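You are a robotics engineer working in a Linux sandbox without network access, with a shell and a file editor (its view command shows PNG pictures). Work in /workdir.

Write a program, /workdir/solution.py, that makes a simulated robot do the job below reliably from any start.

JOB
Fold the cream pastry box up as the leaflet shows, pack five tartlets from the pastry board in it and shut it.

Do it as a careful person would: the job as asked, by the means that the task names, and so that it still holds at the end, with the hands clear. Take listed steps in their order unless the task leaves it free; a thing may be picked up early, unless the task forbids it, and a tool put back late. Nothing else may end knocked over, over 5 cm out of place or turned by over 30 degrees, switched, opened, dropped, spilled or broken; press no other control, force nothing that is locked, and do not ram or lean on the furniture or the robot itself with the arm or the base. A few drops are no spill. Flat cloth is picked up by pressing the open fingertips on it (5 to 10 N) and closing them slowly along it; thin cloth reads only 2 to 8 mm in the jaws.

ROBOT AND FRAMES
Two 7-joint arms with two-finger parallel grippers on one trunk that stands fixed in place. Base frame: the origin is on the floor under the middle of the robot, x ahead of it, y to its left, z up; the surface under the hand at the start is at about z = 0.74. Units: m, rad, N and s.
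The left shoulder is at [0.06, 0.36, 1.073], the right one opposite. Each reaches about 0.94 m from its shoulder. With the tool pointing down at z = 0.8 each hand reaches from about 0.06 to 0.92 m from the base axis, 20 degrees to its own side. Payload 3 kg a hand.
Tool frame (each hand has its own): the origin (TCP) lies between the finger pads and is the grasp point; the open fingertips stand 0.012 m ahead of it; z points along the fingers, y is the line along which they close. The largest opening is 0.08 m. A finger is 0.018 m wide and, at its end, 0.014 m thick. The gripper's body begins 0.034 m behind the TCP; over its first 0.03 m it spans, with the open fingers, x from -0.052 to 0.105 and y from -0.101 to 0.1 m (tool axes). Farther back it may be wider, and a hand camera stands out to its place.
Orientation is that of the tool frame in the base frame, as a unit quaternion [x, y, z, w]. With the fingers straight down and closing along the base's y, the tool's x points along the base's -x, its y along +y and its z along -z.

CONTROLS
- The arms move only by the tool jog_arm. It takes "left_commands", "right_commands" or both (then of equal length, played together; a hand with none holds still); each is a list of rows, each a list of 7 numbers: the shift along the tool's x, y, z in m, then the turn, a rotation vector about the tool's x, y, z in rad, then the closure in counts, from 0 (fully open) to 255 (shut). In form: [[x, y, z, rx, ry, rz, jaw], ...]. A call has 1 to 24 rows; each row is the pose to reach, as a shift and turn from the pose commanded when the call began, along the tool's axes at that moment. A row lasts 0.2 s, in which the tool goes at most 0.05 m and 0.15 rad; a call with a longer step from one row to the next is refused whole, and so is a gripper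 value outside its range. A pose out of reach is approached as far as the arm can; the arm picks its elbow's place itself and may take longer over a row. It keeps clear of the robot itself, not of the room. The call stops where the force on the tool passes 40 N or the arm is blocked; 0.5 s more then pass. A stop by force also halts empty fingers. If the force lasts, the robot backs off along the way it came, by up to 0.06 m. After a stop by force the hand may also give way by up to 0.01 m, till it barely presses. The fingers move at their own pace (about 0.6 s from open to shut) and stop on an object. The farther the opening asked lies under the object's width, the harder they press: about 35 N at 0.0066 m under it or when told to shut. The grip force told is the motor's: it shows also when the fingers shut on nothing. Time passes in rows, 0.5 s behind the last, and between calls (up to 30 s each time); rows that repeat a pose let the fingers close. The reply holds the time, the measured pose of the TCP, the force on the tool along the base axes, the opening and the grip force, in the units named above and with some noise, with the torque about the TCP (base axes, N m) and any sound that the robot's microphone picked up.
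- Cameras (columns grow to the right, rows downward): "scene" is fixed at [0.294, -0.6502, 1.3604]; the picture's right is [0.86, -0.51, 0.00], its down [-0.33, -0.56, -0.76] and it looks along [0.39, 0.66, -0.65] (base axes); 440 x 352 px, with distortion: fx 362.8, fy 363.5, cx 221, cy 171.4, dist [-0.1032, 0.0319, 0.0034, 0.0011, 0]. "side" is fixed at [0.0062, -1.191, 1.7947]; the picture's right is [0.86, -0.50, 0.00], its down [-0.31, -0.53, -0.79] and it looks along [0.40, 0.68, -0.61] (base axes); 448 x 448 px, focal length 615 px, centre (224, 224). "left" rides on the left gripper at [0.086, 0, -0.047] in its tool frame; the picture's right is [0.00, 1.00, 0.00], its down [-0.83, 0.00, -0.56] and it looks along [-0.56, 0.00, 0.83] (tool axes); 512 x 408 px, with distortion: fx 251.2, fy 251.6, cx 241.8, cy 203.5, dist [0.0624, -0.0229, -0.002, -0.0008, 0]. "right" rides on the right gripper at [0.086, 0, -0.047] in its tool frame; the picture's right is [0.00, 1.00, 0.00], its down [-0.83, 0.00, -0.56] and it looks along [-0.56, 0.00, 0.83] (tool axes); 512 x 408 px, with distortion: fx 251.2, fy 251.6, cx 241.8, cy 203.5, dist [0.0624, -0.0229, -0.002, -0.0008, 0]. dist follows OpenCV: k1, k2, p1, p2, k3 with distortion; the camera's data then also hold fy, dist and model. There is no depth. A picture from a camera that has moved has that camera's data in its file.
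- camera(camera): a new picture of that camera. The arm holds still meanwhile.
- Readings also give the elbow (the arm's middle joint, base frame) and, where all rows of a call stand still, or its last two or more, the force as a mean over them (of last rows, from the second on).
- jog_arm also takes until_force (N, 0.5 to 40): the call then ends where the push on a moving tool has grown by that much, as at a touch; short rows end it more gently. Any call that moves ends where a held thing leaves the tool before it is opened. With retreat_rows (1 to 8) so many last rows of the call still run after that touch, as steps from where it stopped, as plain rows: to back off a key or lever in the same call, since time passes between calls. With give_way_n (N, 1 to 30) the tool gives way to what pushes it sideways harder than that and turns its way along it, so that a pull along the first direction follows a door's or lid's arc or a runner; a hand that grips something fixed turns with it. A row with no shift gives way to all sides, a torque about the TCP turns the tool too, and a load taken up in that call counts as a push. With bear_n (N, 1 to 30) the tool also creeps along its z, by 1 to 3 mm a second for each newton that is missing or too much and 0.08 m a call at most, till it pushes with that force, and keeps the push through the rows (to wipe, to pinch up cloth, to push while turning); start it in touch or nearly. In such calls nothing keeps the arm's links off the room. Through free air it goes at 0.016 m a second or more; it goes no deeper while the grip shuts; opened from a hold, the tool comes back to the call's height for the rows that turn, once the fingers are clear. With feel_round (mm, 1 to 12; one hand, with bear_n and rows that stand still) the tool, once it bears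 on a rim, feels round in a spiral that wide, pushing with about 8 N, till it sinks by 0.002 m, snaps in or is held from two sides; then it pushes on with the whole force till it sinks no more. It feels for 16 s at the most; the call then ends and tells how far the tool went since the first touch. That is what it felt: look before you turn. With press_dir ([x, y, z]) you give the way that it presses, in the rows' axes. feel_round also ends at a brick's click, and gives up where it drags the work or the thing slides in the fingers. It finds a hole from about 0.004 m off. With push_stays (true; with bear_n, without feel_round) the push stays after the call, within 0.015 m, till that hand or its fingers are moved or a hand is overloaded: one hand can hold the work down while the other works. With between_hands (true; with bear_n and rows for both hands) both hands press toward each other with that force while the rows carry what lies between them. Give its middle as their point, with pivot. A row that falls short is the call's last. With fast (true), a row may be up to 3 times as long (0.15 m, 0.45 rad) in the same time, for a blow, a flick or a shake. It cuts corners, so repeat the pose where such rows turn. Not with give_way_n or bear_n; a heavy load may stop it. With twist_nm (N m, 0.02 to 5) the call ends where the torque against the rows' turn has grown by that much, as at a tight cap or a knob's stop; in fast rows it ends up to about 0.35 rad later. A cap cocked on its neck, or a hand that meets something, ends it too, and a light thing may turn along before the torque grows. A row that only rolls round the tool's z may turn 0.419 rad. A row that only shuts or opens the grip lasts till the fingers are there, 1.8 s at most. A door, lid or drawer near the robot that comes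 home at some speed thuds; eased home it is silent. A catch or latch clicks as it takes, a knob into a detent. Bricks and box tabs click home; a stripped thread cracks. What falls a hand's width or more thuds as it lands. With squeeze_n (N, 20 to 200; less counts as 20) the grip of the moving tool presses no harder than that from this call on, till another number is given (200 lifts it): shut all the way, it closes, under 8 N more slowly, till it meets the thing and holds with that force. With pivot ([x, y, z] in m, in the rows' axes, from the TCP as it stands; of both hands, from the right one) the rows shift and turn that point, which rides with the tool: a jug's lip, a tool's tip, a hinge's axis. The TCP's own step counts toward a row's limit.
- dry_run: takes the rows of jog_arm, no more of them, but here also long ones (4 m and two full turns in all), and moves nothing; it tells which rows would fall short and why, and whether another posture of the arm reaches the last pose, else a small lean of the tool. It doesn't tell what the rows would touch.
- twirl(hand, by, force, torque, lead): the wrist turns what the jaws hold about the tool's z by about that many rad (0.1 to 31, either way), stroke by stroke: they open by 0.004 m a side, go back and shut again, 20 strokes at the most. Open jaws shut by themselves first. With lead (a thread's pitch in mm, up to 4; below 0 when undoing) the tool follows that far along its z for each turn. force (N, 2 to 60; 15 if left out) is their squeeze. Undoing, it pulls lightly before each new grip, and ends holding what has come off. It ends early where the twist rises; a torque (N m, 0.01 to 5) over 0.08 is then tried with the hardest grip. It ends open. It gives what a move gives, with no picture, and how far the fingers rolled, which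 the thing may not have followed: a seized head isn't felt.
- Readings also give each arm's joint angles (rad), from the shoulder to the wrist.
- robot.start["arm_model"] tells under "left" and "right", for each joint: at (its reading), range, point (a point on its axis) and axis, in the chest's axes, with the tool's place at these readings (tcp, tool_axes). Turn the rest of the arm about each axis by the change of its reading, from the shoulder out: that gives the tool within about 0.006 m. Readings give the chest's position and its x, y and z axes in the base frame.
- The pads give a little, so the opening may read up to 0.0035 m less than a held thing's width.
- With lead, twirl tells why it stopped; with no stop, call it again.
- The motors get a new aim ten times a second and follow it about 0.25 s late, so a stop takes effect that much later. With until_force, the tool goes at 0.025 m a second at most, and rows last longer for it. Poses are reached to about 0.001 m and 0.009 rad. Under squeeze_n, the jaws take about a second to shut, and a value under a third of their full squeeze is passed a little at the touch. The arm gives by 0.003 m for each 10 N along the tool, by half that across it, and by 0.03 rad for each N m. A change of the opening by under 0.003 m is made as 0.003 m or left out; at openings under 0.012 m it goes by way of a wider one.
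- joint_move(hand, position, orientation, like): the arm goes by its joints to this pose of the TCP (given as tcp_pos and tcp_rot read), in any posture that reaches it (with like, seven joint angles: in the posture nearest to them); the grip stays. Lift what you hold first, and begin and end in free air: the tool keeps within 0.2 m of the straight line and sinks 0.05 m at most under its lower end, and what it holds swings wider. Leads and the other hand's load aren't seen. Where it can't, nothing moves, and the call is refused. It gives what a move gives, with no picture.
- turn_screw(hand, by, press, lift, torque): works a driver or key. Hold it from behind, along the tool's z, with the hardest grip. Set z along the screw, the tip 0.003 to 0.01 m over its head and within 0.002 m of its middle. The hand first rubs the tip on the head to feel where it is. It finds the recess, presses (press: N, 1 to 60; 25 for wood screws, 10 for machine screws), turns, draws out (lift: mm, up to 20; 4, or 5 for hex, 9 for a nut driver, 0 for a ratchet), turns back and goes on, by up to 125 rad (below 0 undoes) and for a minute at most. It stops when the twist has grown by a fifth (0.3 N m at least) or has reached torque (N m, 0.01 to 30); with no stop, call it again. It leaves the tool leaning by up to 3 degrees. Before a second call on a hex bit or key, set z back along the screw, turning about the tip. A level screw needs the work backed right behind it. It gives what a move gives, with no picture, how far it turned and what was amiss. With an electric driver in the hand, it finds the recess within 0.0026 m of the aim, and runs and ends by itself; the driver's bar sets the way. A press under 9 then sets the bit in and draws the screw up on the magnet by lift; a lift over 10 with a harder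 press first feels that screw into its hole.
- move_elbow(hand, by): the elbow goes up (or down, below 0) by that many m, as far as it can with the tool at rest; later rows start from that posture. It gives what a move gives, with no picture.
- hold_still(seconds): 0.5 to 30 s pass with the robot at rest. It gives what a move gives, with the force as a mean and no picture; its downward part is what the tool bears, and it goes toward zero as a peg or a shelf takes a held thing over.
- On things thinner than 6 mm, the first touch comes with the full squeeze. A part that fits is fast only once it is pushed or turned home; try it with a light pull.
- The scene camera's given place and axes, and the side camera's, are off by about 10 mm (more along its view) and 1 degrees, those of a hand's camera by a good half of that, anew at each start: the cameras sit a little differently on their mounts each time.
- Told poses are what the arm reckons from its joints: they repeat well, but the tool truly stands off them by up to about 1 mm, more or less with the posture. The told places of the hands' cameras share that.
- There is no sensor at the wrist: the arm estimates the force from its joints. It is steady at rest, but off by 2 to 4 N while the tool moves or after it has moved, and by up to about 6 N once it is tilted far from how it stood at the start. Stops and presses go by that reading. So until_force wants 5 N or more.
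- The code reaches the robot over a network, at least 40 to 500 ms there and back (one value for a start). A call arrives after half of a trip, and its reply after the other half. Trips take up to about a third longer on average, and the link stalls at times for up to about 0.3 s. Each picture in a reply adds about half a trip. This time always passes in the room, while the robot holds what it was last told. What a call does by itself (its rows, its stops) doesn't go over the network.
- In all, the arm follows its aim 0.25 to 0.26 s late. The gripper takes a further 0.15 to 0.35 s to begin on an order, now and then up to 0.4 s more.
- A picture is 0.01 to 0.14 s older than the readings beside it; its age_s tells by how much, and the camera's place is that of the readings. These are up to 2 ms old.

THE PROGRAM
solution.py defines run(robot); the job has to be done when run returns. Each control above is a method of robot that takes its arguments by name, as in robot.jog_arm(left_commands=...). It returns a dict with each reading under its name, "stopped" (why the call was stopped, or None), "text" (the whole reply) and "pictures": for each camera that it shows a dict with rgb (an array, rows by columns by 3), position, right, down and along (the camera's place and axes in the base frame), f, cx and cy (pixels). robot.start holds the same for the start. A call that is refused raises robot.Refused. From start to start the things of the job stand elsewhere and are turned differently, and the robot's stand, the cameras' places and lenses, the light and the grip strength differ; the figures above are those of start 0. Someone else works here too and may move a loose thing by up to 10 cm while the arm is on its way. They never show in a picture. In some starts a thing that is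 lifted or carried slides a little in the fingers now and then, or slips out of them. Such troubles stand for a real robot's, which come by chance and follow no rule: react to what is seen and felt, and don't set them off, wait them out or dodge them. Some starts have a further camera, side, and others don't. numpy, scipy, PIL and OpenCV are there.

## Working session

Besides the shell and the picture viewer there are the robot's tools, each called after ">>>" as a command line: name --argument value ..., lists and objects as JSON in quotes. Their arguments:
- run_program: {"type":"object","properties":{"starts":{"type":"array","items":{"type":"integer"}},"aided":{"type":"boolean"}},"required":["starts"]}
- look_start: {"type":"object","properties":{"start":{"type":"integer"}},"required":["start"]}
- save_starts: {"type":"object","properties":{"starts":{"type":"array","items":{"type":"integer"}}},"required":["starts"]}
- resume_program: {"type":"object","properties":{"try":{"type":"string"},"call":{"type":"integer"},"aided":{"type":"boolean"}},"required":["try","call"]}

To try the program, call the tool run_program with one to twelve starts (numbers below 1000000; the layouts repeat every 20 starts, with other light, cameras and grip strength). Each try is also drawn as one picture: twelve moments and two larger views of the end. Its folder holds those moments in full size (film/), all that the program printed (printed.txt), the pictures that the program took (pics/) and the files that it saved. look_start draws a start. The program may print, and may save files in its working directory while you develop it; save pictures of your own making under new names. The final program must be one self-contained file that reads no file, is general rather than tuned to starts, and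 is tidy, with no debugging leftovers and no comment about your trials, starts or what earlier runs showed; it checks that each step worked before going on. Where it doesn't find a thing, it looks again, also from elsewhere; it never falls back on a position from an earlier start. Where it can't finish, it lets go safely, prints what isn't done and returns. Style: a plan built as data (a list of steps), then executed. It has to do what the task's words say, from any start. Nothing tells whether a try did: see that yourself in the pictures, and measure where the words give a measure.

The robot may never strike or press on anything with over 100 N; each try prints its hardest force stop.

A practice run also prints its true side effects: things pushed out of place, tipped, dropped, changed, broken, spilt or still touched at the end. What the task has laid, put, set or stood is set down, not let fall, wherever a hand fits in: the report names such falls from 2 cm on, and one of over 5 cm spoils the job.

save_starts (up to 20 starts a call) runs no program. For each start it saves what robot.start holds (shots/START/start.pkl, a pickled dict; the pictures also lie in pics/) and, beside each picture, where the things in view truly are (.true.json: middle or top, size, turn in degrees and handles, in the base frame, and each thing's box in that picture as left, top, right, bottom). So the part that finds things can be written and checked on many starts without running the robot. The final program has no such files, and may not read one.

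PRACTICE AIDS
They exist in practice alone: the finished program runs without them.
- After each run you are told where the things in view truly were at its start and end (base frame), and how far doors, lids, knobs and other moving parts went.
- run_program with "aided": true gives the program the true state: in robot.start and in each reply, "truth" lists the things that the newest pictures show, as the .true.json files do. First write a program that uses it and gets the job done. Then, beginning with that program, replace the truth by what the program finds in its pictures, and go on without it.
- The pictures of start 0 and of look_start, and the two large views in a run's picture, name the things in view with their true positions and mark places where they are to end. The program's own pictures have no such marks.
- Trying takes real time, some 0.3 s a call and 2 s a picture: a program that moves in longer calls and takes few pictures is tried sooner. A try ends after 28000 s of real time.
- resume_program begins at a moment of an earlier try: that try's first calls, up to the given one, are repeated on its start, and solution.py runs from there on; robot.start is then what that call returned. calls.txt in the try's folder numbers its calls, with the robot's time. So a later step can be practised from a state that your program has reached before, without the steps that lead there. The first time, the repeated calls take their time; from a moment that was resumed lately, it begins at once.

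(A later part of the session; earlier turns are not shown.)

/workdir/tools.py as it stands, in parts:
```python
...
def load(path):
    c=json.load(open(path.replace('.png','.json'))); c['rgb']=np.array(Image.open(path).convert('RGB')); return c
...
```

```bash
cd /workdir && ls && cat lib0.py && cat ops.py && cat mk.py show.sh
```

```text
clr.py
e.py
kin.py
lib0.py
mk.py
ops.py
pics
runs
shots
show.sh
sim.py
solution.py
start0
state.txt
t1.py
tmp
tools.py
import numpy as np, json, time
from scipy.spatial.transform import Rotation as Rot
from PIL import Image
np.set_printoptions(suppress=True,linewidth=160)
HANDS=('left','right')
def log(*a):
    with open('log.txt','a') as f: print(*a,file=f)
def unit(v):
    v=np.array(v,float); return v/np.linalg.norm(v)
def frame(z,y=None,x=None):
    z=unit(z)
    if y is not None:
        x=unit(np.cross(y,z))
    else:
        x=np.array(x,float); x=unit(x-z*(x@z))
    return np.column_stack([x,np.cross(z,x),z])
def rz(d): return Rot.from_euler('z',d,degrees=True).as_matrix()
def ry(d): return Rot.from_euler('y',d,degrees=True).as_matrix()
def rx(d): return Rot.from_euler('x',d,degrees=True).as_matrix()
def jawof(gap): return float(np.clip(255*(1-gap/0.08),0,255))
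CAMP=np.array([0.086,0,-0.047]); CAMR=np.array([[0,1,0],[-0.828,0,-0.561],[-0.561,0,0.828]]).T
def campose(pos,target,right):
    z=unit(np.array(target)-pos); x=np.array(right,float); x=unit(x-z*(x@z)); C=np.column_stack([x,np.cross(z,x),z])
    R=Rot.from_matrix(C@CAMR.T).as_matrix()
    return np.array(pos)-R@CAMP,R
class Arms:
    def __init__(s,robot):
        s.r=robot; s.last=robot.start; s.p={}; s.R={}; s.jaw={}; s.parts={}; s.n=0
        for h in HANDS:
            s.sync(h); s.jaw[h]=jawof(robot.start[h+'_finger_gap'])
        s.note(robot.start)
        if STATE and abs(STATE['t']-robot.start['time_s'])<0.11:
            for h in HANDS: s.p[h]=np.array(STATE['p'][h]); s.R[h]=np.array(STATE['R'][h]); s.jaw[h]=STATE['jaw'][h]
            log('state restored')
    def keep(s):
        with open('state.txt','a') as f: print(json.dumps(dict(t=s.last['time_s'],p={h:s.p[h].tolist() for h in HANDS},R={h:s.R[h].tolist() for h in HANDS},jaw=s.jaw,q={h:s.last[h+'_joint angles'] for h in HANDS})),file=f)
    def note(s,r):
        s.fresh=[]
        for t in r.get('truth') or []:
            n=t['name'].replace('cream pastry box','').strip() or 'box'
            s.parts[n]=t; s.fresh.append(n)
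    def angles(s):
        b=s.parts['box']
        sh=lambda n:''.join(w[0] for w in n.split()).upper() if ' ' in n else n
        return f"box {b['centre']} {b['yaw']} t{b['tilt']} "+' '.join(f"{sh(n)}={s.parts[n]['now']:.0f}" for n in sorted(s.fresh) if abs(s.parts[n].get('now',0))>0.6)
    def sync(s,h):
        s.p[h]=np.array(s.last[h+'_tcp_pos']); s.R[h]=Rot.from_quat(s.last[h+'_tcp_rot']).as_matrix()
    def cam(s,c):
        r=s.r.camera(camera=c); s.note(r); return r['pictures'][c]
    def play(s,paths,tag='',**kw):
        """paths: hand -> list of (p,R,jaw)"""
        n=max(len(v) for v in paths.values())
        paths={h:list(v)+[v[-1]]*(n-len(v)) for h,v in paths.items()}
        for k in range(0,n,24):
            args={h+'_commands':[[float(a) for a in (*(s.R[h].T@(q-s.p[h])),*Rot.from_matrix(s.R[h].T@Q).as_rotvec(),j)] for q,Q,j in v[k:k+24]] for h,v in paths.items()}
            s.last=s.r.jog_arm(**args,**kw); s.note(s.last); s.n+=1
            for h,v in paths.items(): s.p[h],s.R[h],s.jaw[h]=v[k:k+24][-1]
            extra=[l for l in s.last['text'].split('\n') if not l.startswith(('time_s','left_','right_','chest','left joints','right joints'))]
            msg=f"[{s.last['time_s']:.1f}] {tag} "
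            for h in paths:
                e=(np.array(s.last[h+'_tcp_pos'])-s.p[h])*1000
                er=np.degrees(Rot.from_matrix(s.R[h].T@Rot.from_quat(s.last[h+'_tcp_rot']).as_matrix()).magnitude())
                msg+=f"{h[0]}: e{np.round(e,1)} {er:.1f} F{np.array(s.last[h+'_ft_force'])} g{s.last[h+'_finger_gap']*1000:.1f} "
            log(msg,'|',s.angles() if s.fresh else '',*[e.split(';')[0] for e in extra if 'so far' not in e])
            if s.last['stopped'] or any('short' in l or 'reach' in l for l in extra):
                for h in paths: s.sync(h)
                s.keep(); break
            s.keep()
        return s.last
    def line(s,h,way,step=0.04,rstep=0.14):
        out=[]; p0,R0,j0=s.p[h],s.R[h],s.jaw[h]
        for w in way:
            p=np.array(w[0],float); R=R0 if len(w)<2 or w[1] is None else w[1]; j=j0 if len(w)<3 else w[2]
            rv=Rot.from_matrix(R0.T@R).as_rotvec()
            n=int(max(1,np.ceil(np.linalg.norm(p-p0)/step),np.ceil(np.linalg.norm(rv)/rstep)))
            out+=[(p0+(p-p0)*i/n,R0@Rot.from_rotvec(rv*i/n).as_matrix(),j) for i in range(1,n+1)]
            p0,R0,j0=p,R,j
        return out
    def go(s,h,p,R=None,jaw=None,step=0.04,tag='',**kw):
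        return s.play({h:s.line(h,[(p,R,s.jaw[h] if jaw is None else jaw)],step)},tag,**kw)
    def via(s,h,way,step=0.04,tag='',**kw):
        return s.play({h:s.line(h,way,step)},tag,**kw)
    def still(s,t=0.6,tag=''):
        r=s.r.hold_still(seconds=t); s.note(r); s.last=r; s.keep()
        log(f"[{r['time_s']:.1f}] still {tag}",'L',r.get('left_mean force'),'R',r.get('right_mean force'),s.angles() if s.fresh else '')
        return r
FLAT={'box':(0,0),'right side':(96.5,0),'left side':(-96.5,0),'back wall':(0,74),'front wall':(0,-74),'lid':(0,122),'wall top':(0,-122),'inner wall':(0,-129),'lid flap':(0,260)}
def boxpose(A):
    """least-squares pose from the true pivots that lie on the table"""
    P=[];Q=[]
    for n,q in FLAT.items():
        if n not in A.fresh: continue
        t=A.parts[n]; p=t.get('pivot',t['centre'])
        if p[2]<0.7435: P.append(p[:2]);Q.append(np.array(q)/1000)
    P=np.array(P);Q=np.array(Q);b=A.parts['box']
    yaw=b['yaw']
    if len(P)>3:
        p=P-P.mean(0);q=Q-Q.mean(0)
        y=np.degrees(np.arctan2((q[:,0]*p[:,1]-q[:,1]*p[:,0]).sum(),(p*q).sum()))
        yaw+=np.clip((y-yaw+180)%360-180,-0.5,0.5)
    B=rz(yaw); o=P.mean(0)-B[:2,:2]@Q.mean(0)
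    return np.array([*o,0.74]),B
Z=np.array([0,0,1.])
X=np.array([1.,0,0]); Y=np.array([0,1.,0])
cosd=lambda a:np.cos(np.radians(a)); sind=lambda a:np.sin(np.radians(a))
TIP,HALF=12.0,8.5
class Job:
    def __init__(s,robot):
        s.A=Arms(robot); s.look()
    def look(s):
        s.o,s.B=boxpose(s.A)
    def pose(s,pt,across,side,gap,lean=0,tilt=0,pad=0):
        """pt (box mm): the low point of the tips' middle, or of the pad on the +across (pad=1) / -across (pad=-1) side"""
        T=Rot.from_rotvec(np.cross(across,Z)*np.radians(tilt)).as_matrix()
        z=T@(-Z*cosd(lean)-side*sind(lean)); x=T@(side*cosd(lean)-Z*sind(lean))
        p=np.array(pt,float)-T@across*pad*gap/2-z*TIP+Z*HALF*abs(sind(lean))
        return s.o+s.B@p/1000,s.B@frame(z,x=x),jawof(gap/1000)
    def az(s,h,R):
        a=np.degrees(np.arctan2(R[1,0],R[0,0])); lo=70 if h=='right' else -70
        return (a-lo)%360+lo
    def route(s,h,goal,safe=0.86):
        A=s.A; p0,R0=A.p[h],A.R[h]; p,R,j=goal
        a=np.array([*p0[:2],max(p0[2],safe)]); b=np.array([*p[:2],max(p[2],safe)])
        way=[(a,R0,A.jaw[h])] if a[2]>p0[2]+1e-4 else []
        a0,a1=s.az(h,R0),s.az(h,R)
        if abs(a1-a0)>120: m=(a0+a1)/2; way.append(((a+b)/2,frame(-Z,x=[cosd(m),sind(m),0]),j))
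        return A.line(h,way+[(b,R,j),(p,R,j)],0.045)
    def move(s,tag='',**goals):
        return s.A.play({h:s.route(h,g) for h,g in goals.items()},tag)
    def park(s,h):
        return (np.array([0.5,0.12 if h=='left' else -0.5,0.97]),frame(-Z,x=[0,1 if h=='left' else -1,0]),0)
    def hold(s,h,xy,across,side,gap,lean,press=10):
        A=s.A
        s.move('to hold',**{h:s.pose((*xy,9),across,side,gap,lean)})
        A.via(h,[s.pose((*xy,3-press),across,side,gap,lean)],step=0.003,tag='hold')
    def lift(s,h,dz=0.012):
        s.A.go(h,s.A.p[h]+Z*(dz+0.01),step=0.008,tag='lift')
    def drag(s,goal,yaw,at=(0,40),side=None):
        A=s.A; h='right'
        s.hold(h,at,Y,-X,80,-38,press=4)
        s.look(); T=rz(yaw)@s.B.T
        A.play({h:A.line(h,[(np.array([*goal,0.74])+T@(A.p[h]-s.o),T@A.R[h])],0.006,0.04)},'drag')
        s.lift(h); s.look()
    def raise_panel(s,h,name,hinge,u,side,L,end,lean=20,pre=13):
        A=s.A; hinge=np.array([*hinge,0.])
        at=lambda r,z:s.pose(hinge+u*r+Z*z,u,side,80,lean,-2.5,pad=1)
        s.move('to edge',**{h:at(L+7,8)})
        rest=0
        for d,top in((11,25),(9,50)):
            A.via(h,[at(L+6,3),at(L+5,0),at(L*cosd(rest)-d,0)],step=0.003,tag='in')
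            A.via(h,[at(L*cosd(t)-d*min(1,(60-t)/35),L*(sind(t)-sind(rest))) for t in np.linspace(rest,top,8)[1:]],tag=f'arc{top}')
            if top<45:
                A.via(h,[at(L+6,L*sind(top)-8),at(L+7,6)],step=0.01,tag='release'); s.look(); rest=A.parts[name]['now'] if name in A.fresh else 8
        s.look(); r=L-9
        A.via(h,[at(L*cosd(t)+1.5,L*sind(t)-9) if t<=90 else at(r*cosd(t)+1.5*sind(t),1.5+r*sind(t)-1.5*cosd(t)) for t in np.linspace(55,end,int((end-55)/6))],tag=f'push{end}')
        A.via(h,[at(r*cosd(end)+8,r*sind(end)+10),at(4,L+2),at(22,L+14)],step=0.012,tag='off')
    def ear(s,h,sx,sy,gap_end):
        A=s.A; u=X*sx; side=Y*sy
        at=lambda x,y,g,z=16:s.pose((sx*x,sy*y,z),u,side,g,0,0,pad=-1)
        s.move('to ear',**{h:at(142,112,10,30)})
        A.via(h,[at(142,112,10),at(112,112,10)],step=0.008,tag='ear touch')
        A.via(h,[at(92,112,44),at(80,104,60),at(68,90,76),at(64,70,76),at(66,50,76),at(72,38,70)],step=0.007,tag='ear sweep')
        c=lambda g:s.pose((sx*(98-g/2+1.5),sy*40,16),u,side,g)
        A.via(h,[c(46),c(30),c(gap_end),c(gap_end),c(gap_end),c(gap_end)],step=0.006,tag='ear pinch')
        A.via(h,[c(50),c(50),c(50),at(66,40,60,40),at(66,40,60,70)],step=0.015,tag='ear off')
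"""mk.py script [try call]: assemble solution.py from lib0 + script (+ the commanded pose at a resumed call)"""
import sys,json,glob
st=None
if len(sys.argv)>2:
    d='runs/'+sys.argv[2]; t=[float(l.split()[1]) for l in open(d+'/calls.txt') if l.split()[0]==sys.argv[3]][0]
    for f in glob.glob(d+'/**/state.txt',recursive=True):
        for l in open(f):
            j=json.loads(l)
            if j['t']<=t+0.11: st=j
    if st: print('state at',st['t'],'for',t); st['t']=t
open('solution.py','w').write(f'STATE={st!r}\n'+open('lib0.py').read()+open(sys.argv[1]).read().replace("exec(open('ops.py').read())",open('ops.py').read()))
#!/bin/bash
d=${1:-$(ls -dt runs/*/ | head -1)}; echo $d; cat $(find $d -name log.txt) | cut -c1-${W:-260}
```

```bash
cd /workdir && cat sim.py && cat t1.py && cat kin.py && cat tools.py
```

```text
"""My own rough model of the card blank and two floating hands, with the robot's API."""
import numpy as np, mujoco, pickle, cv2
from scipy.spatial.transform import Rotation as Rot
import kin
T=1.5
def sx(poly,s): return [(s*x,y) for x,y in poly]
PAN={}  # name: parent, pivot, axis, polygons, crease length
def R_(x0,x1,y0,y1): return [(x0,y0),(x1,y0),(x1,y1),(x0,y1)]
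PAN['box']=(None,(0,0),None,[R_(-96.5,96.5,-65.3,74),R_(-96.5,96.5,-74,-69.7),R_(-96.5,-72,-69.7,-65.3),R_(72,96.5,-69.7,-65.3),R_(-35,35,-69.7,-65.3)],0)
for s,n in((1,'right'),(-1,'left')):
    PAN[n+' side']=('box',(s*96.5,0),(0,-s,0),[sx(R_(96.5,144.5,-71,71),s)],142)
    PAN[n+' front ear']=(n+' side',(s*121,-71),(-1,0,0),[sx([(99.5,-71),(99.5,-130),(133,-130),(143,-112),(143,-71)],s)],44)
    PAN[n+' back ear']=(n+' side',(s*121,71),(1,0,0),[sx([(99.5,71),(99.5,125.5),(133,125.5),(143,107),(143,71)],s)],44)
PAN['front wall']=('box',(0,-74),(-1,0,0),[R_(-98,98,-122,-74)],193)
PAN['wall top']=('front wall',(0,-122),(-1,0,0),[R_(-94,94,-129,-122)],188)
PAN['inner wall']=('wall top',(0,-129),(-1,0,0),[[(-94,-129),(94,-129),(89,-175),(-89,-175)],R_(37,70,-177.3,-175),R_(-70,-37,-177.3,-175)],188)
PAN['back wall']=('box',(0,74),(1,0,0),[R_(-96.5,96.5,74,122)],193)
PAN['lid']=('back wall',(0,122),(1,0,0),[R_(-92,92,122,260)],184)
PAN['lid flap']=('lid',(0,260),(1,0,0),[[(-86,260),(86,260),(75,300),(-75,300)]],172)
for s,n in((1,'right'),(-1,'left')):
    PAN[n+' lid wing']=('lid',(s*92,191),(0,-s,0),[sx([(92,128),(105,134),(117,146),(132,173),(132,238),(92,252)],s)],125)
def f(v): return ' '.join(f'{a:.6f}' for a in np.ravel(v))
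def build(mu_pad=1.0,edge=0.40):
    assets=[]
    def body(n):
        par,piv,ax,polys,L=PAN[n]; piv=np.array(piv,float)
        pp=np.array(PAN[par][1]) if par else 0
        s=f'<body name="{n}" pos="{f([*((piv-pp)/1000),0])}">'+(f'<joint name="{n}" axis="{f(ax)}" damping="{L*4e-5}" armature="2e-5" frictionloss="{L*5e-5}"/>' if par else '<freejoint name="box"/>')
        for i,p in enumerate(polys):
            p=np.array(p,float)-piv; com='class="card"'
            if len(p)==4 and len(set(p[:,0]))==2 and len(set(p[:,1]))==2:
                s+=f'<geom name="{n}.{i}" {com} type="box" pos="{f([*p.mean(0)/1000,0])}" size="{f([*np.ptp(p,axis=0)/2000,T/1000])}"/>'
            else:
                assets.append(f'<mesh name="{n}{i}" vertex="{f([[x/1000,y/1000,z/1000] for x,y in p for z in(-T,T)])}"/>'); s+=f'<geom name="{n}.{i}" {com} type="mesh" mesh="{n}{i}"/>'
        return s+''.join(body(c) for c in PAN if PAN[c][0]==n)+'</body>'
    blank=body('box')
    v=[]
    for s in(1,-1):
        for y in(1,14): v+=[(s*6.7,y,12.1),(s*8.1,y,11.7),(s*8.7,y,10.3)]
        v+=[(s*10.5,26,-25),(s*10.5,26,-36),(s*10.5,11,-25),(s*10.5,11,-36),(s*8.7,8,-7)]
    assets.append(f'<mesh name="fin" vertex="{f(np.array(v)/1000)}"/>')
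    v=[(sx_*x,sy*y,z) for sx_ in(1,-1) for sy in(1,-1) for x,y,z in((17,93,-34),(24,101,-42),(28,101,-70),(28,96,-110),(20,88,-122))]
    assets.append(f'<mesh name="hand" vertex="{f(np.array(v)/1000)}"/>')
    hands='';act=''
    for h in('left','right'):
        fin=''
        for k,q in(('a','1 0 0 0'),('b','0 0 0 1')):
            fin+=f'''<body name="{h}_{k}" quat="{q}" gravcomp="1"><inertial pos="0 0 0" mass="0.05" diaginertia="1e-5 1e-5 1e-5"/><joint name="{h}_{k}" type="slide" axis="0 1 0" range="0 0.04" armature="0.2" damping="60"/>
            <geom name="{h} finger{k}" class="rob" type="mesh" mesh="fin" friction="0.05" rgba=".8 .8 .8 1"/><geom name="{h} pad{k}" class="pad" type="box" size=".0085 .004 .0085" pos="0 .0055 .0034"/>'''
            for i,(x,z,hz) in enumerate(((.0055,.009,.003),(-.0055,.009,.003),(.0055,-.0021,.0035),(-.0055,-.0021,.0035))):
                fin+=f'<geom name="{h} pad{k}{i}" class="pad" type="box" size=".003 .002 {hz}" pos="{x} .002 {z}"/>'
            fin+='</body>'
        hands+=f'''<body name="{h}_ref" mocap="true"><site name="{h}_ref"/></body><body name="{h}" gravcomp="1"><joint name="{h}" type="free"/><inertial pos="0 0 0" mass="2" diaginertia=".02 .02 .02"/><site name="{h}"/>
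        <geom name="{h} body" class="rob" type="mesh" mesh="hand"/><geom name="{h} block" class="rob" type="box" pos="-.039 0 -.058" size=".013 .017 .017" rgba=".15 .15 .15 1"/>
        <geom name="{h} cam" class="rob" type="box" pos=".089 0 -.064" size=".013 .014 .013" euler="0 -34 0" rgba=".15 .15 .15 1"/><geom name="{h} stalk" class="rob" type="capsule" fromto=".08 0 -.07 .028 0 -.09" size=".006" rgba=".15 .15 .15 1"/>
        <geom name="{h} wrist" class="rob" type="cylinder" pos="0 0 -.18" size=".045 .07"/>{fin}</body>'''
        for i in range(6):
            g=np.eye(6)[i]; act+=f'<position site="{h}" refsite="{h}_ref" gear="{f(g)}" kp="{2500 if i<3 else 33}" kv="{130 if i<3 else 1.5}"/>'
    for h in('left','right'): act+=f'<position name="{h}_j" joint="{h}_a" kp="10000" forcerange="-70 70"/>'
    eq=''.join(f'<joint joint1="{h}_a" joint2="{h}_b" solref="0.003 1" solimp="0.99 0.999 0.001"/>' for h in('left','right'))
    ex=''.join(f'<exclude body1="{h}_a" body2="{h}_b"/>' for h in('left','right'))
    return f'''<mujoco><option timestep="0.001" integrator="implicitfast" cone="elliptic" impratio="10"/>
    <default><geom solref="0.005 1" solimp="0.97 0.999 0.0005"/><default class="card"><geom density="170" friction="0.45" rgba=".85 .75 .55 1"/></default><default class="rob"><geom friction="0.3" rgba=".9 .9 .95 1" mass="0"/></default><default class="pad"><geom friction="{mu_pad}" rgba=".2 .2 .2 1" mass="0"/></default></default>
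    <asset>{''.join(assets)}</asset><worldbody><geom name="table" type="box" pos="{edge+.4} 0 .72" size=".4 .9 .02" friction="0.05" rgba=".45 .35 .25 1"/>{blank}{hands}</worldbody><equality>{eq}</equality><contact>{ex}</contact><actuator>{act}</actuator></mujoco>'''
class Refused(Exception): pass
class Sim:
    Refused=Refused
    def __init__(s,xy=(0.60,-0.17),yaw=180,mu=1.0,tau=1.2,keep=0.6,edge=0.4,snap=None):
        s.m=mujoco.MjModel.from_xml_string(build(mu,edge)); s.d=mujoco.MjData(s.m); m,d=s.m,s.d
        s.names=[n for n in PAN if n!='box']; s.jid=np.array([m.joint(n).id for n in s.names]); s.qa=m.jnt_qposadr[s.jid]
        s.ty=np.array([PAN[n][4]*tau/1000 for n in s.names]); s.keepf=keep; s.y0=np.radians(12)
        s.hi=np.full(len(s.names),s.y0); s.lo=-s.hi; s.rest=s.hi*0
        d.joint('box').qpos[:]=[*xy,0.7415,*Rot.from_euler('z',yaw,degrees=True).as_quat(scalar_first=True)]
        s.cmd={};s.q={};s.jaw={};s.jawnow={}
        for h,y in(('left',0.3),('right',-0.25)):
            s.cmd[h]=(np.array([0.55,y,1.02]),np.diag([-1.,1,-1])); s.jaw[h]=s.jawnow[h]=0.04
            d.joint(h).qpos[:]=[*s.cmd[h][0],0,0,1,0]; d.joint(h+'_a').qpos=d.joint(h+'_b').qpos=0.04
            s.q[h]=kin.ik(h,*s.cmd[h])[0]
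        s.film=[];s.touch={};s.warn=[]
        if snap:
            z=pickle.load(open(snap,'rb')); d.qpos[:]=z.pop('qpos'); d.time=z.pop('time'); s.__dict__.update(z)
        for h in s.cmd: s.aim(h,*s.cmd[h])
        s.steps(50); s.start=s.reply()
    def save(s,fn): pickle.dump(dict(qpos=s.d.qpos.copy(),time=s.d.time,hi=s.hi,lo=s.lo,rest=s.rest,cmd=s.cmd,q=s.q,jaw=s.jaw,jawnow=s.jawnow),open(fn,'wb'))
    def aim(s,h,p,R):
        i=s.m.body(h+'_ref').mocapid[0]; s.d.mocap_pos[i]=p; s.d.mocap_quat[i]=Rot.from_matrix(R).as_quat(scalar_first=True)
    def steps(s,n):
        m,d=s.m,s.d
        for _ in range(n//10):
            th=d.qpos[s.qa]; up=th>s.hi; dn=th<s.lo
            s.rest=s.rest+np.where(up,(th-s.hi)*s.keepf,0)+np.where(dn,(th-s.lo)*s.keepf,0)
            s.hi=np.where(up,th,s.hi); s.lo=np.where(dn,th,s.lo); w=np.where(up,s.hi-s.rest,np.where(dn,s.rest-s.lo,(s.hi-s.lo)/2))
            s.hi=s.rest+w; s.lo=s.rest-w
            m.jnt_stiffness[s.jid]=s.ty/w; m.qpos_spring[s.qa]=s.rest
            for k,h in enumerate(('left','right')):
                s.jawnow[h]+=np.clip(s.jaw[h]-s.jawnow[h],-0.00067,0.00067); d.ctrl[12+k]=s.jawnow[h]
            mujoco.mj_step(m,d,10)
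    def contacts(s):
        m,d=s.m,s.d; F=np.zeros(6); acc={}
        for i in range(d.ncon):
            a,b=(m.geom(g).name.split('.')[0].rstrip('0123') for g in d.contact.geom[i])
            isr=lambda n:n.split()[-1] in('fingera','fingerb','pada','padb','body','block','cam','stalk','wrist')
            if isr(a) or isr(b):
                mujoco.mj_contactForce(m,d,i,F); k=f'{a}|{b}' if isr(a) else f'{b}|{a}'; acc[k]=acc.get(k,0)+F[0]
        for k,v in acc.items():
            if v>0.2: s.touch[k]=max(s.touch.get(k,0),v)
    def force(s,h):
        return (s.d.site(h).xpos-s.d.site(h+'_ref').xpos)*2500
    def jog_arm(s,left_commands=None,right_commands=None,**kw):
        rows={h:r for h,r in(('left',left_commands),('right',right_commands)) if r}
        base=dict(s.cmd); n=len(next(iter(rows.values()))); stopped=None; assert n<=24
        for i in range(n):
            seg={}
            for h,r in rows.items():
                r=np.array(r[i]); p0,R0=s.cmd[h]; p=base[h][0]+base[h][1]@r[:3]; R=base[h][1]@Rot.from_rotvec(r[3:6]).as_matrix()
                rv=Rot.from_matrix(R0.T@R).as_rotvec()
                if np.linalg.norm(p-p0)>0.0501 or np.linalg.norm(rv)>0.1501: raise Refused(f'row {i}')
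                seg[h]=(p0,p,R0,rv); s.cmd[h]=(p,R); s.jaw[h]=0.04*(1-r[6]/255)
                s.q[h],e=kin.ik(h,p,R,s.q[h],it=40)
                if e>0.002: s.warn.append(f'{h} REACH {e*1000:.0f} q={np.round(s.q[h],2)}')
                z,nm=kin.lowest(h,s.q[h])
                if z<0.76 and nm[:2] not in('ha','bl','ca'): s.warn.append(f'{h} LOW {nm} {z:.3f}')
            c=kin.clearance(s.q['left'],s.q['right'])
            if c[0]<0.008: s.warn.append(f'CLEAR {c[0]*1000:.0f} {c[1]} {c[2]}')
            for k in range(1,11):
                for h,(p0,p,R0,rv) in seg.items(): s.aim(h,p0+(p-p0)*k/10,R0@Rot.from_rotvec(rv*k/10).as_matrix())
                s.steps(20)
                if k%5==0: s.contacts()
            s.film.append(s.d.qpos.copy())
            for h in s.cmd:
                if np.linalg.norm(s.force(h))>40: s.warn.append(f'{h} FORCE {np.linalg.norm(s.force(h)):.0f} row {i}')
        s.steps(500); s.contacts(); s.film.append(s.d.qpos.copy())
        return s.reply()
    def hold_still(s,seconds): s.steps(int(min(seconds,1)*1000)); return s.reply()
    def reply(s):
        d=s.d; r=dict(time_s=round(d.time,1),stopped=None,pictures={})
        for h in s.cmd:
            r[h+'_tcp_pos']=np.round(d.site(h).xpos,4).tolist(); r[h+'_tcp_rot']=Rot.from_matrix(d.site(h).xmat.reshape(3,3)).as_quat().tolist()
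            r[h+'_ft_force']=r[h+'_mean force']=np.round(s.force(h),1).tolist(); r[h+'_finger_gap']=2*d.joint(h+'_a').qpos[0]; r[h+'_joint angles']=s.q[h].tolist(); r[h+'_gripper_force']=round(abs(d.actuator(h+'_j').force[0])/2,1)
        B=d.body('box').xmat.reshape(3,3)
        r['truth']=[dict(name='cream pastry box',centre=np.round(d.body('box').xpos,3).tolist(),yaw=round(float(np.degrees(np.arctan2(B[1,0],B[0,0]))),1),tilt=round(float(np.degrees(np.arccos(min(1,B[2,2]))))))]
        r['truth']+=[dict(name='cream pastry box '+n,pivot=d.body(n).xpos.tolist(),centre=d.body(n).xipos.tolist(),now=float(np.degrees(d.qpos[a]))) for n,a in zip(s.names,s.qa)]
        w=s.warn; w=w if len(w)<3 else [w[0],f'..{len(w)}..',min(w,key=lambda t:int(t.split()[1]) if t.startswith('CLEAR') else 99),w[-1]]
        r['text']='\n'.join(w+['{'+', '.join(f"{k.replace('left ','L.',1) if k.startswith('left') else k.replace('right ','R.',1)} {v:.0f}" for k,v in s.touch.items())+'}']); s.warn=[]; s.touch={}
        return r
    def render(s,qpos=None,eye=(0.3,-0.25,0.3),at=None,W=320,H=240,fov=38):
        m=s.m; d=mujoco.MjData(m); d.qpos[:]=s.d.qpos if qpos is None else qpos; mujoco.mj_forward(m,d)
        b=d.body('box'); yaw=np.arctan2(b.xmat[3],b.xmat[0]); B=Rot.from_euler('z',yaw).as_matrix()
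        at=b.xpos+B@np.array((0,0,0.04) if at is None else at); e=at+B@np.array(eye)
        z=(at-e)/np.linalg.norm(at-e); x=np.cross(z,[0,1e-3,1]); x/=np.linalg.norm(x); y=np.cross(z,x); fo=H/2/np.tan(np.radians(fov/2))
        U,V=np.meshgrid(np.arange(W)-W/2,np.arange(H)-H/2); D=z+U[...,None]/fo*x+V[...,None]/fo*y; n=W*H
        gid=np.zeros(n,np.int32); dist=np.zeros(n); nor=np.zeros(3*n)
        mujoco.mj_multiRay(m,d,e,D.ravel(),None,1,-1,gid,dist,nor,n,5.0)
        N=nor.reshape(H,W,3); G=gid.reshape(H,W); sh=0.55+0.3*np.abs(N@z)+0.2*(N@np.array([0.3,0.5,0.8]))
        im=np.where(G[...,None]>=0,m.geom_rgba[G,:3]*sh[...,None],0.6)
        Bd=m.geom_bodyid[G]; im[1:][(Bd[1:]!=Bd[:-1])]*=0.5; im[:,1:][(Bd[:,1:]!=Bd[:,:-1])]*=0.5
        return (np.clip(im,0,1)*255).astype(np.uint8)
    def sheet(s,fn,n=12,cols=4,span=None,**kw):
        a,b=span or (0,len(s.film)); idx=np.linspace(a,b-1,n).astype(int)
        ims=[cv2.putText(s.render(s.film[i],**kw),str(i),(3,14),0,0.5,(255,255,255)) for i in idx]
        cv2.imwrite(fn,np.vstack([np.hstack(ims[i:i+cols]) for i in range(0,n,cols)])[...,::-1])
import time,sys,re
STATE=None
exec(open('lib0.py').read())
def log(*a):
    t=' '.join(str(x) for x in a); t=re.sub(r'e\[[^\]]*\] [\d.]+ ','',t); t=t.replace(', 0.741]',']').replace('  ',' ')
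    print(t[:300])
from sim import Sim
robot=Sim((0.61,-0.22),180,snap=sys.argv[2] if len(sys.argv)>2 else None)
exec(open(sys.argv[1]).read())
t=time.time(); run(robot); robot.sheet('tmp/a.png',**globals().get('VIEW',dict(eye=(0.35,-0.35,0.25))))
"""Offline arm model (panda DH, left arm mirrored) with capsule clearance."""
import numpy as np
from scipy.spatial.transform import Rotation as Rot
LO=np.array([-2.862,-1.728,-2.862,0.5,-2.862,-0.576,-3.648]);HI=np.array([2.862,1.728,2.862,3.037,2.862,3.124,2.077])
M=np.diag([1.,-1,1])
def _T(a,d,al,th):
    ca,sa,c,s=np.cos(al),np.sin(al),np.cos(th),np.sin(th)
    return np.array([[c,-s,0,a],[s*ca,c*ca,-sa,-d*sa],[s*sa,c*sa,ca,d*ca],[0,0,0,1]])
h=np.pi/2
DH=[(0,0,0),(0,0,-h),(0,.316,h),(.0825,0,h),(-.0825,.384,-h),(0,0,h),(.088,0,h)]
SG=np.array([1,1,1,-1,1,-1,1.]);OF=np.array([0,0,0,0,0,np.pi,np.pi/4])
def chain(q):
    T=np.eye(4);T[:3,3]=[.06,-.36,1.073];out=[]
    for (a,d,al),t in zip(DH,q*SG+OF):
        T=T@_T(a,d,al,t);out.append(T)
    out.append(T@_T(0,.207,0,-np.pi/4+np.pi))
    return out
def mir(hand,p,R):
    return (p,R) if hand=='right' else (M@p,M@R@M)
def fk(hand,q):
    T=chain(np.array(q))[-1];return mir(hand,T[:3,3],T[:3,:3])
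HOME=np.array([0.25,0.1,0.1,2.08,0,0.96,0.37])
def ik(hand,p,R,q0=None,it=200,pull=0.02):
    p,R=mir(hand,np.array(p,float),R)
    if q0 is None:
        q=HOME.copy(); az=np.arctan2(p[1]+.36,p[0]-.06); q[0]=az*0.75;q[2]=az*0.25
        cam=np.arctan2(R[1,0],R[0,0]); q[6]=(az-(cam-np.pi)+3.9)%(2*np.pi)-3.9
    else: q=np.array(q0,float)
    for i in range(it):
        C=chain(q);T=C[-1]
        e=np.r_[p-T[:3,3],0.3*Rot.from_matrix(R@T[:3,:3].T).as_rotvec()]
        if np.linalg.norm(e)<2e-5:break
        J=np.array([np.r_[np.cross(c[:3,2],T[:3,3]-c[:3,3]),0.3*c[:3,2]]*s for c,s in zip(C[:7],SG)]).T
        n=np.linalg.norm(e);e=e*min(1,0.05/n)
        q=np.clip(q+J.T@np.linalg.solve(J@J.T+2e-4*np.eye(6),e),LO,HI)
    return q,np.linalg.norm(e)
CAPS=[(2,(0,0,-.22),(0,0,-.07),.06),(3,(0,0,-.06),(0,0,.06),.06),(4,(0,0,-.31),(0,0,-.21),.06),(4,(0,.08,-.2),(0,.08,-.06),.03),(4,(0,.075,0),(0,.08,0),.05),
 (5,(0,0,-.07),(0,0,.01),.05),(5,(.088,0,0),(0,0,0),.048),(6,(0,0,-.04),(0,0,.065),.046),(7,(0,.06,-.125),(0,-.06,-.125),.03),
 (7,(0,.08,-.06),(0,-.08,-.06),.028),(7,(0,.08,-.085),(0,-.08,-.085),.028),(7,(-.035,0,-.058),(-.035,0,-.06),.024),(7,(.09,0,-.064),(.03,0,-.09),.018),(7,(0,0,-.03),(0,0,0),.016)]
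NAMES=['upper','elbow','fore','bar','barend','l6','l6b','l7','btn','hand','hand2','block','cam','fing']
def caps(hand,q):
    C=chain(np.array(q));A=[];B=[]
    for i,a,b,r in CAPS:
        T=C[i];A.append(T[:3,:3]@a+T[:3,3]);B.append(T[:3,:3]@b+T[:3,3])
    A,B=np.array(A),np.array(B)
    if hand=='left':A=A@M;B=B@M
    return A,B,np.array([c[3] for c in CAPS])
def clearance(ql,qr,skip_fing=True):
    t=np.linspace(0,1,9)[None,:,None]
    A,B,r=caps('left',ql);P=A[:,None]+(B-A)[:,None]*t
    A,B,r2=caps('right',qr);Q=A[:,None]+(B-A)[:,None]*t
    D=np.linalg.norm(P[:,None,:,None]-Q[None,:,None,:],axis=-1).min((2,3))-r[:,None]-r2[None]
    if skip_fing:D[-1,-1]=1
    i,j=np.unravel_index(D.argmin(),D.shape);return D[i,j],NAMES[i],NAMES[j]
def lowest(hand,q):
    A,B,r=caps(hand,q);z=(np.minimum(A[:,2],B[:,2])-r)[:-1];return z.min(),NAMES[z.argmin()]
if __name__=='__main__':
    print(fk('right',[0.265,0.101,0.098,2.086,-0.012,0.956,0.37]));print(fk('left',[-0.021,-0.161,-0.003,2.239,-0.002,1.065,-0.024]))
    print(fk('right',[0.304,1.162,0.159,0.391,0.063,2.084,0.421]))
import json, numpy as np, cv2
from PIL import Image, ImageDraw
def load(path):
    c=json.load(open(path.replace('.png','.json'))); c['rgb']=np.array(Image.open(path).convert('RGB')); return c
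def project(c,P):
    P=np.asarray(P,float)-np.array(c['position']); x=P@np.array(c['right']); y=P@np.array(c['down']); z=P@np.array(c['along'])
    x=x/z;y=y/z
    k1,k2,p1,p2,k3=c.get('dist',[0]*5); r=x*x+y*y; g=1+k1*r+k2*r*r+k3*r**3
    u=x*g+2*p1*x*y+p2*(r+2*x*x); v=y*g+p1*(r+2*y*y)+2*p2*x*y
    return np.stack([c['f']*u+c['cx'],c.get('fy',c['f'])*v+c['cy']],-1)
def rect(c,o,ex,ey,xr,yr,res):
    X,Y=np.meshgrid(np.arange(xr[0],xr[1],res),np.arange(yr[1],yr[0],-res))
    P=np.array(o)+X[...,None]*np.array(ex)+Y[...,None]*np.array(ey)
    uv=project(c,P).astype(np.float32)
    return cv2.remap(c['rgb'],uv[...,0],uv[...,1],cv2.INTER_CUBIC)
def grid(a,xr,yr,res,step=20):
    im=Image.fromarray(a); d=ImageDraw.Draw(im); k=1/res/1000
    for x in range(int(np.ceil(xr[0]*1000/step))*step,int(xr[1]*1000),step):
        u=(x-xr[0]*1000)*k; d.line([(u,0),(u,im.height)],fill=(0,0,255) if x==0 else (120,160,255)); d.text((u+2,2),str(x),fill=(255,0,0))
    for y in range(int(np.ceil(yr[0]*1000/step))*step,int(yr[1]*1000),step):
        v=(yr[1]*1000-y)*k; d.line([(0,v),(im.width,v)],fill=(0,0,255) if y==0 else (120,160,255)); d.text((2,v+2),str(y),fill=(255,0,0))
    return np.array(im)
```

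View /workdir/start0/pics/000_scene.png

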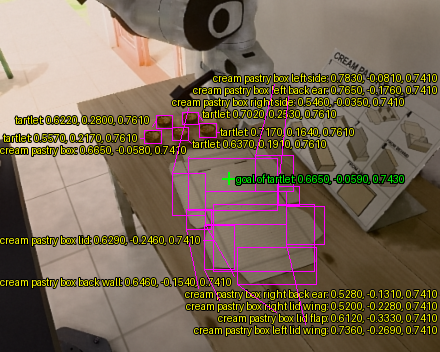

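```bash
cd /workdir && ls tmp runs pics runs/002_start0/pics && python3 -c "
import json
d=json.load(open('shots/0/pics/'+[f for f in __import__('os').listdir('shots/0/pics') if 'scene' in f and 'true' in f][0]))
for t in (d if isinstance(d,list) else d.get('things',d)): print(t)
" | cut -c1-420; cat e.py
```

```text
pics:

runs:
002_start0
003_start0
004_start0
005_start0
006_start0
007_start0
008_start0
009_start0
010_start0
011_start0
012_start0
013_start0
014_start0
015_start0
016_start0
017_start0

runs/002_start0/pics:
000_left.json
000_left.png
000_right.json
000_right.png
000_scene.json
000_scene.png
000_side.json
000_side.png
002_right.json
002_right.png
004_right.json
004_right.png
007_right.json
007_right.png
009_right.json
009_right.png
011_right.json
011_right.png
014_right.json
014_right.png
016_right.json
016_right.png
018_right.json
018_right.png

tmp:
a.png
b.png
ears.pkl
lay.py
ov.py
s0_left.png
s0_right.png
s0_scene.png
s0_side.png
scenes.png
sides.pkl
{'name': 'cream pastry box', 'centre': [0.665, -0.058, 0.741], 'size': [0.193, 0.148, 0.003], 'yaw': 169.0, 'tilt': 0, 'foot_top_z': [0.74, 0.743], 'box': [188, 158, 277, 210]}
{'name': 'tartlet', 'centre': [0.637, 0.191, 0.761], 'size': [0.05, 0.05, 0.018], 'yaw': -83.0, 'tilt': 0, 'foot_top_z': [0.752, 0.77], 'box': [172, 127, 188, 140]}
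{'name': 'cream pastry box inside', 'top': [0.665, -0.059, 0.743], 'size': [0.166, 0.111], 'yaw': 169.0}
{'name': 'tartlet', 'centre': [0.717, 0.164, 0.761], 'size': [0.05, 0.05, 0.018], 'yaw': -58.0, 'tilt': 0, 'foot_top_z': [0.752, 0.77], 'box': [199, 123, 216, 137]}
{'name': 'tartlet', 'centre': [0.557, 0.217, 0.761], 'size': [0.05, 0.05, 0.018], 'yaw': -108.0, 'tilt': 0, 'foot_top_z': [0.752, 0.77], 'box': [144, 130, 161, 143]}
{'name': 'tartlet', 'centre': [0.702, 0.253, 0.761], 'size': [0.05, 0.05, 0.018], 'yaw': -8.0, 'tilt': 0, 'foot_top_z': [0.752, 0.77], 'box': [182, 112, 198, 124]}
{'name': 'tartlet', 'centre': [0.622, 0.28, 0.761], 'size': [0.05, 0.05, 0.018], 'yaw': -33.0, 'tilt': 0, 'foot_top_z': [0.752, 0.77], 'box': [156, 115, 172, 128]}
{'name': 'cream pastry box back wall', 'centre': [0.646, -0.154, 0.741], 'moves': 'turns', 'axis': [-0.98, 0.19, 0.0], 'pivot': [0.651, -0.131, 0.741], 'now': -0.0, 'shut_open': [90.0, 0.0], 'box': [205, 191, 286, 224]}
{'name': 'cream pastry box right back ear', 'centre': [0.528, -0.131, 0.741], 'handles': [[0.528, -0.152, 0.741]], 'moves': 'turns', 'axis': [-0.98, 0.19, 0.0], 'pivot': [0.532, -0.104, 0.741], 'now': 0.0, 'shut_open': [90.0, 0.0], 'box': [186, 209, 211, 229]}
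{'name': 'cream pastry box right lid wing', 'centre': [0.52, -0.228, 0.741], 'handles': [[0.504, -0.236, 0.741]], 'moves': 'turns', 'axis': [0.19, 0.98, 0.0], 'pivot': [0.538, -0.228, 0.741], 'now': 0.0, 'shut_open': [90.0, 0.0], 'box': [204, 225, 234, 269]}
{'name': 'cream pastry box lid', 'centre': [0.629, -0.246, 0.741], 'moves': 'turns', 'axis': [-0.98, 0.19, 0.0], 'pivot': [0.642, -0.178, 0.741], 'now': 0.0, 'shut_open': [90.0, 0.0], 'box': [213, 204, 314, 271]}
{'name': 'cream pastry box right side', 'centre': [0.546, -0.035, 0.741], 'moves': 'turns', 'axis': [0.19, 0.98, 0.0], 'pivot': [0.57, -0.04, 0.741], 'now': 0.0, 'shut_open': [90.0, 0.0], 'box': [172, 173, 205, 215]}
{'name': 'cream pastry box lid flap', 'centre': [0.612, -0.333, 0.741], 'handles': [[0.61, -0.345, 0.741]], 'moves': 'turns', 'axis': [-0.98, 0.19, 0.0], 'pivot': [0.616, -0.313, 0.741], 'now': 0.0, 'shut_open': [90.0, 0.0], 'box': [237, 247, 316, 284]}
{'name': 'cream pastry box left back ear', 'centre': [0.765, -0.176, 0.741], 'handles': [[0.751, -0.195, 0.741]], 'moves': 'turns', 'axis': [-0.98, 0.19, 0.0], 'pivot': [0.771, -0.15, 0.741], 'now': 0.0, 'shut_open': [90.0, 0.0], 'box': [278, 186, 299, 205]}
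{'name': 'cream pastry box left lid wing', 'centre': [0.736, -0.269, 0.741], 'handles': [[0.748, -0.283, 0.741]], 'moves': 'turns', 'axis': [-0.19, -0.98, 0.0], 'pivot': [0.719, -0.263, 0.741], 'now': 0.0, 'shut_open': [90.0, 0.0], 'box': [286, 206, 324, 244]}
{'name': 'cream pastry box left side', 'centre': [0.783, -0.081, 0.741], 'moves': 'turns', 'axis': [-0.19, -0.98, 0.0], 'pivot': [0.76, -0.076, 0.741], 'now': 0.0, 'shut_open': [90.0, 0.0], 'box': [255, 155, 293, 191]}
exec(open('ops.py').read())
def run(robot):
    J=Job(robot); A=J.A; global log; L0=log; h='right'
    log=lambda *a:L0(*a) if any('stop' in str(x) or 'reach' in str(x) for x in a) else None
    for lean,press,st in((0,1.5,.004),(20,1.5,.004),(20,4,.004),(38,1.5,.004),(38,4,.002),(50,1.5,.004),(50,4,.004)):
        J.look(); J.hold(h,(0,40),X,Y,80,lean,press) if lean<25 else J.hold(h,(0,40),X,-Y,80,-lean,press)
        out=[]
        for d,a in(((0,-.03),0),((0,.03),0),((-.03,0),0),((.03,0),0),((0,0),15),((0,0),-15)):
            J.look(); o0,B0=J.o,J.B
            A.play({h:A.line(h,[(A.p[h]+[*d,0],rz(a)@A.R[h])],st,st*10)}); J.look()
            out.append(f"{((J.o-o0)[:2]@d)/0.03**2:.2f}" if not a else f"{Rot.from_matrix(J.B@B0.T).as_rotvec()[2]/np.radians(a):.2f}")
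        L0((lean,press,st),'pull,push,-x,+x,rot+,rot-',*out,A.last['right_ft_force'])
        J.lift(h)
```

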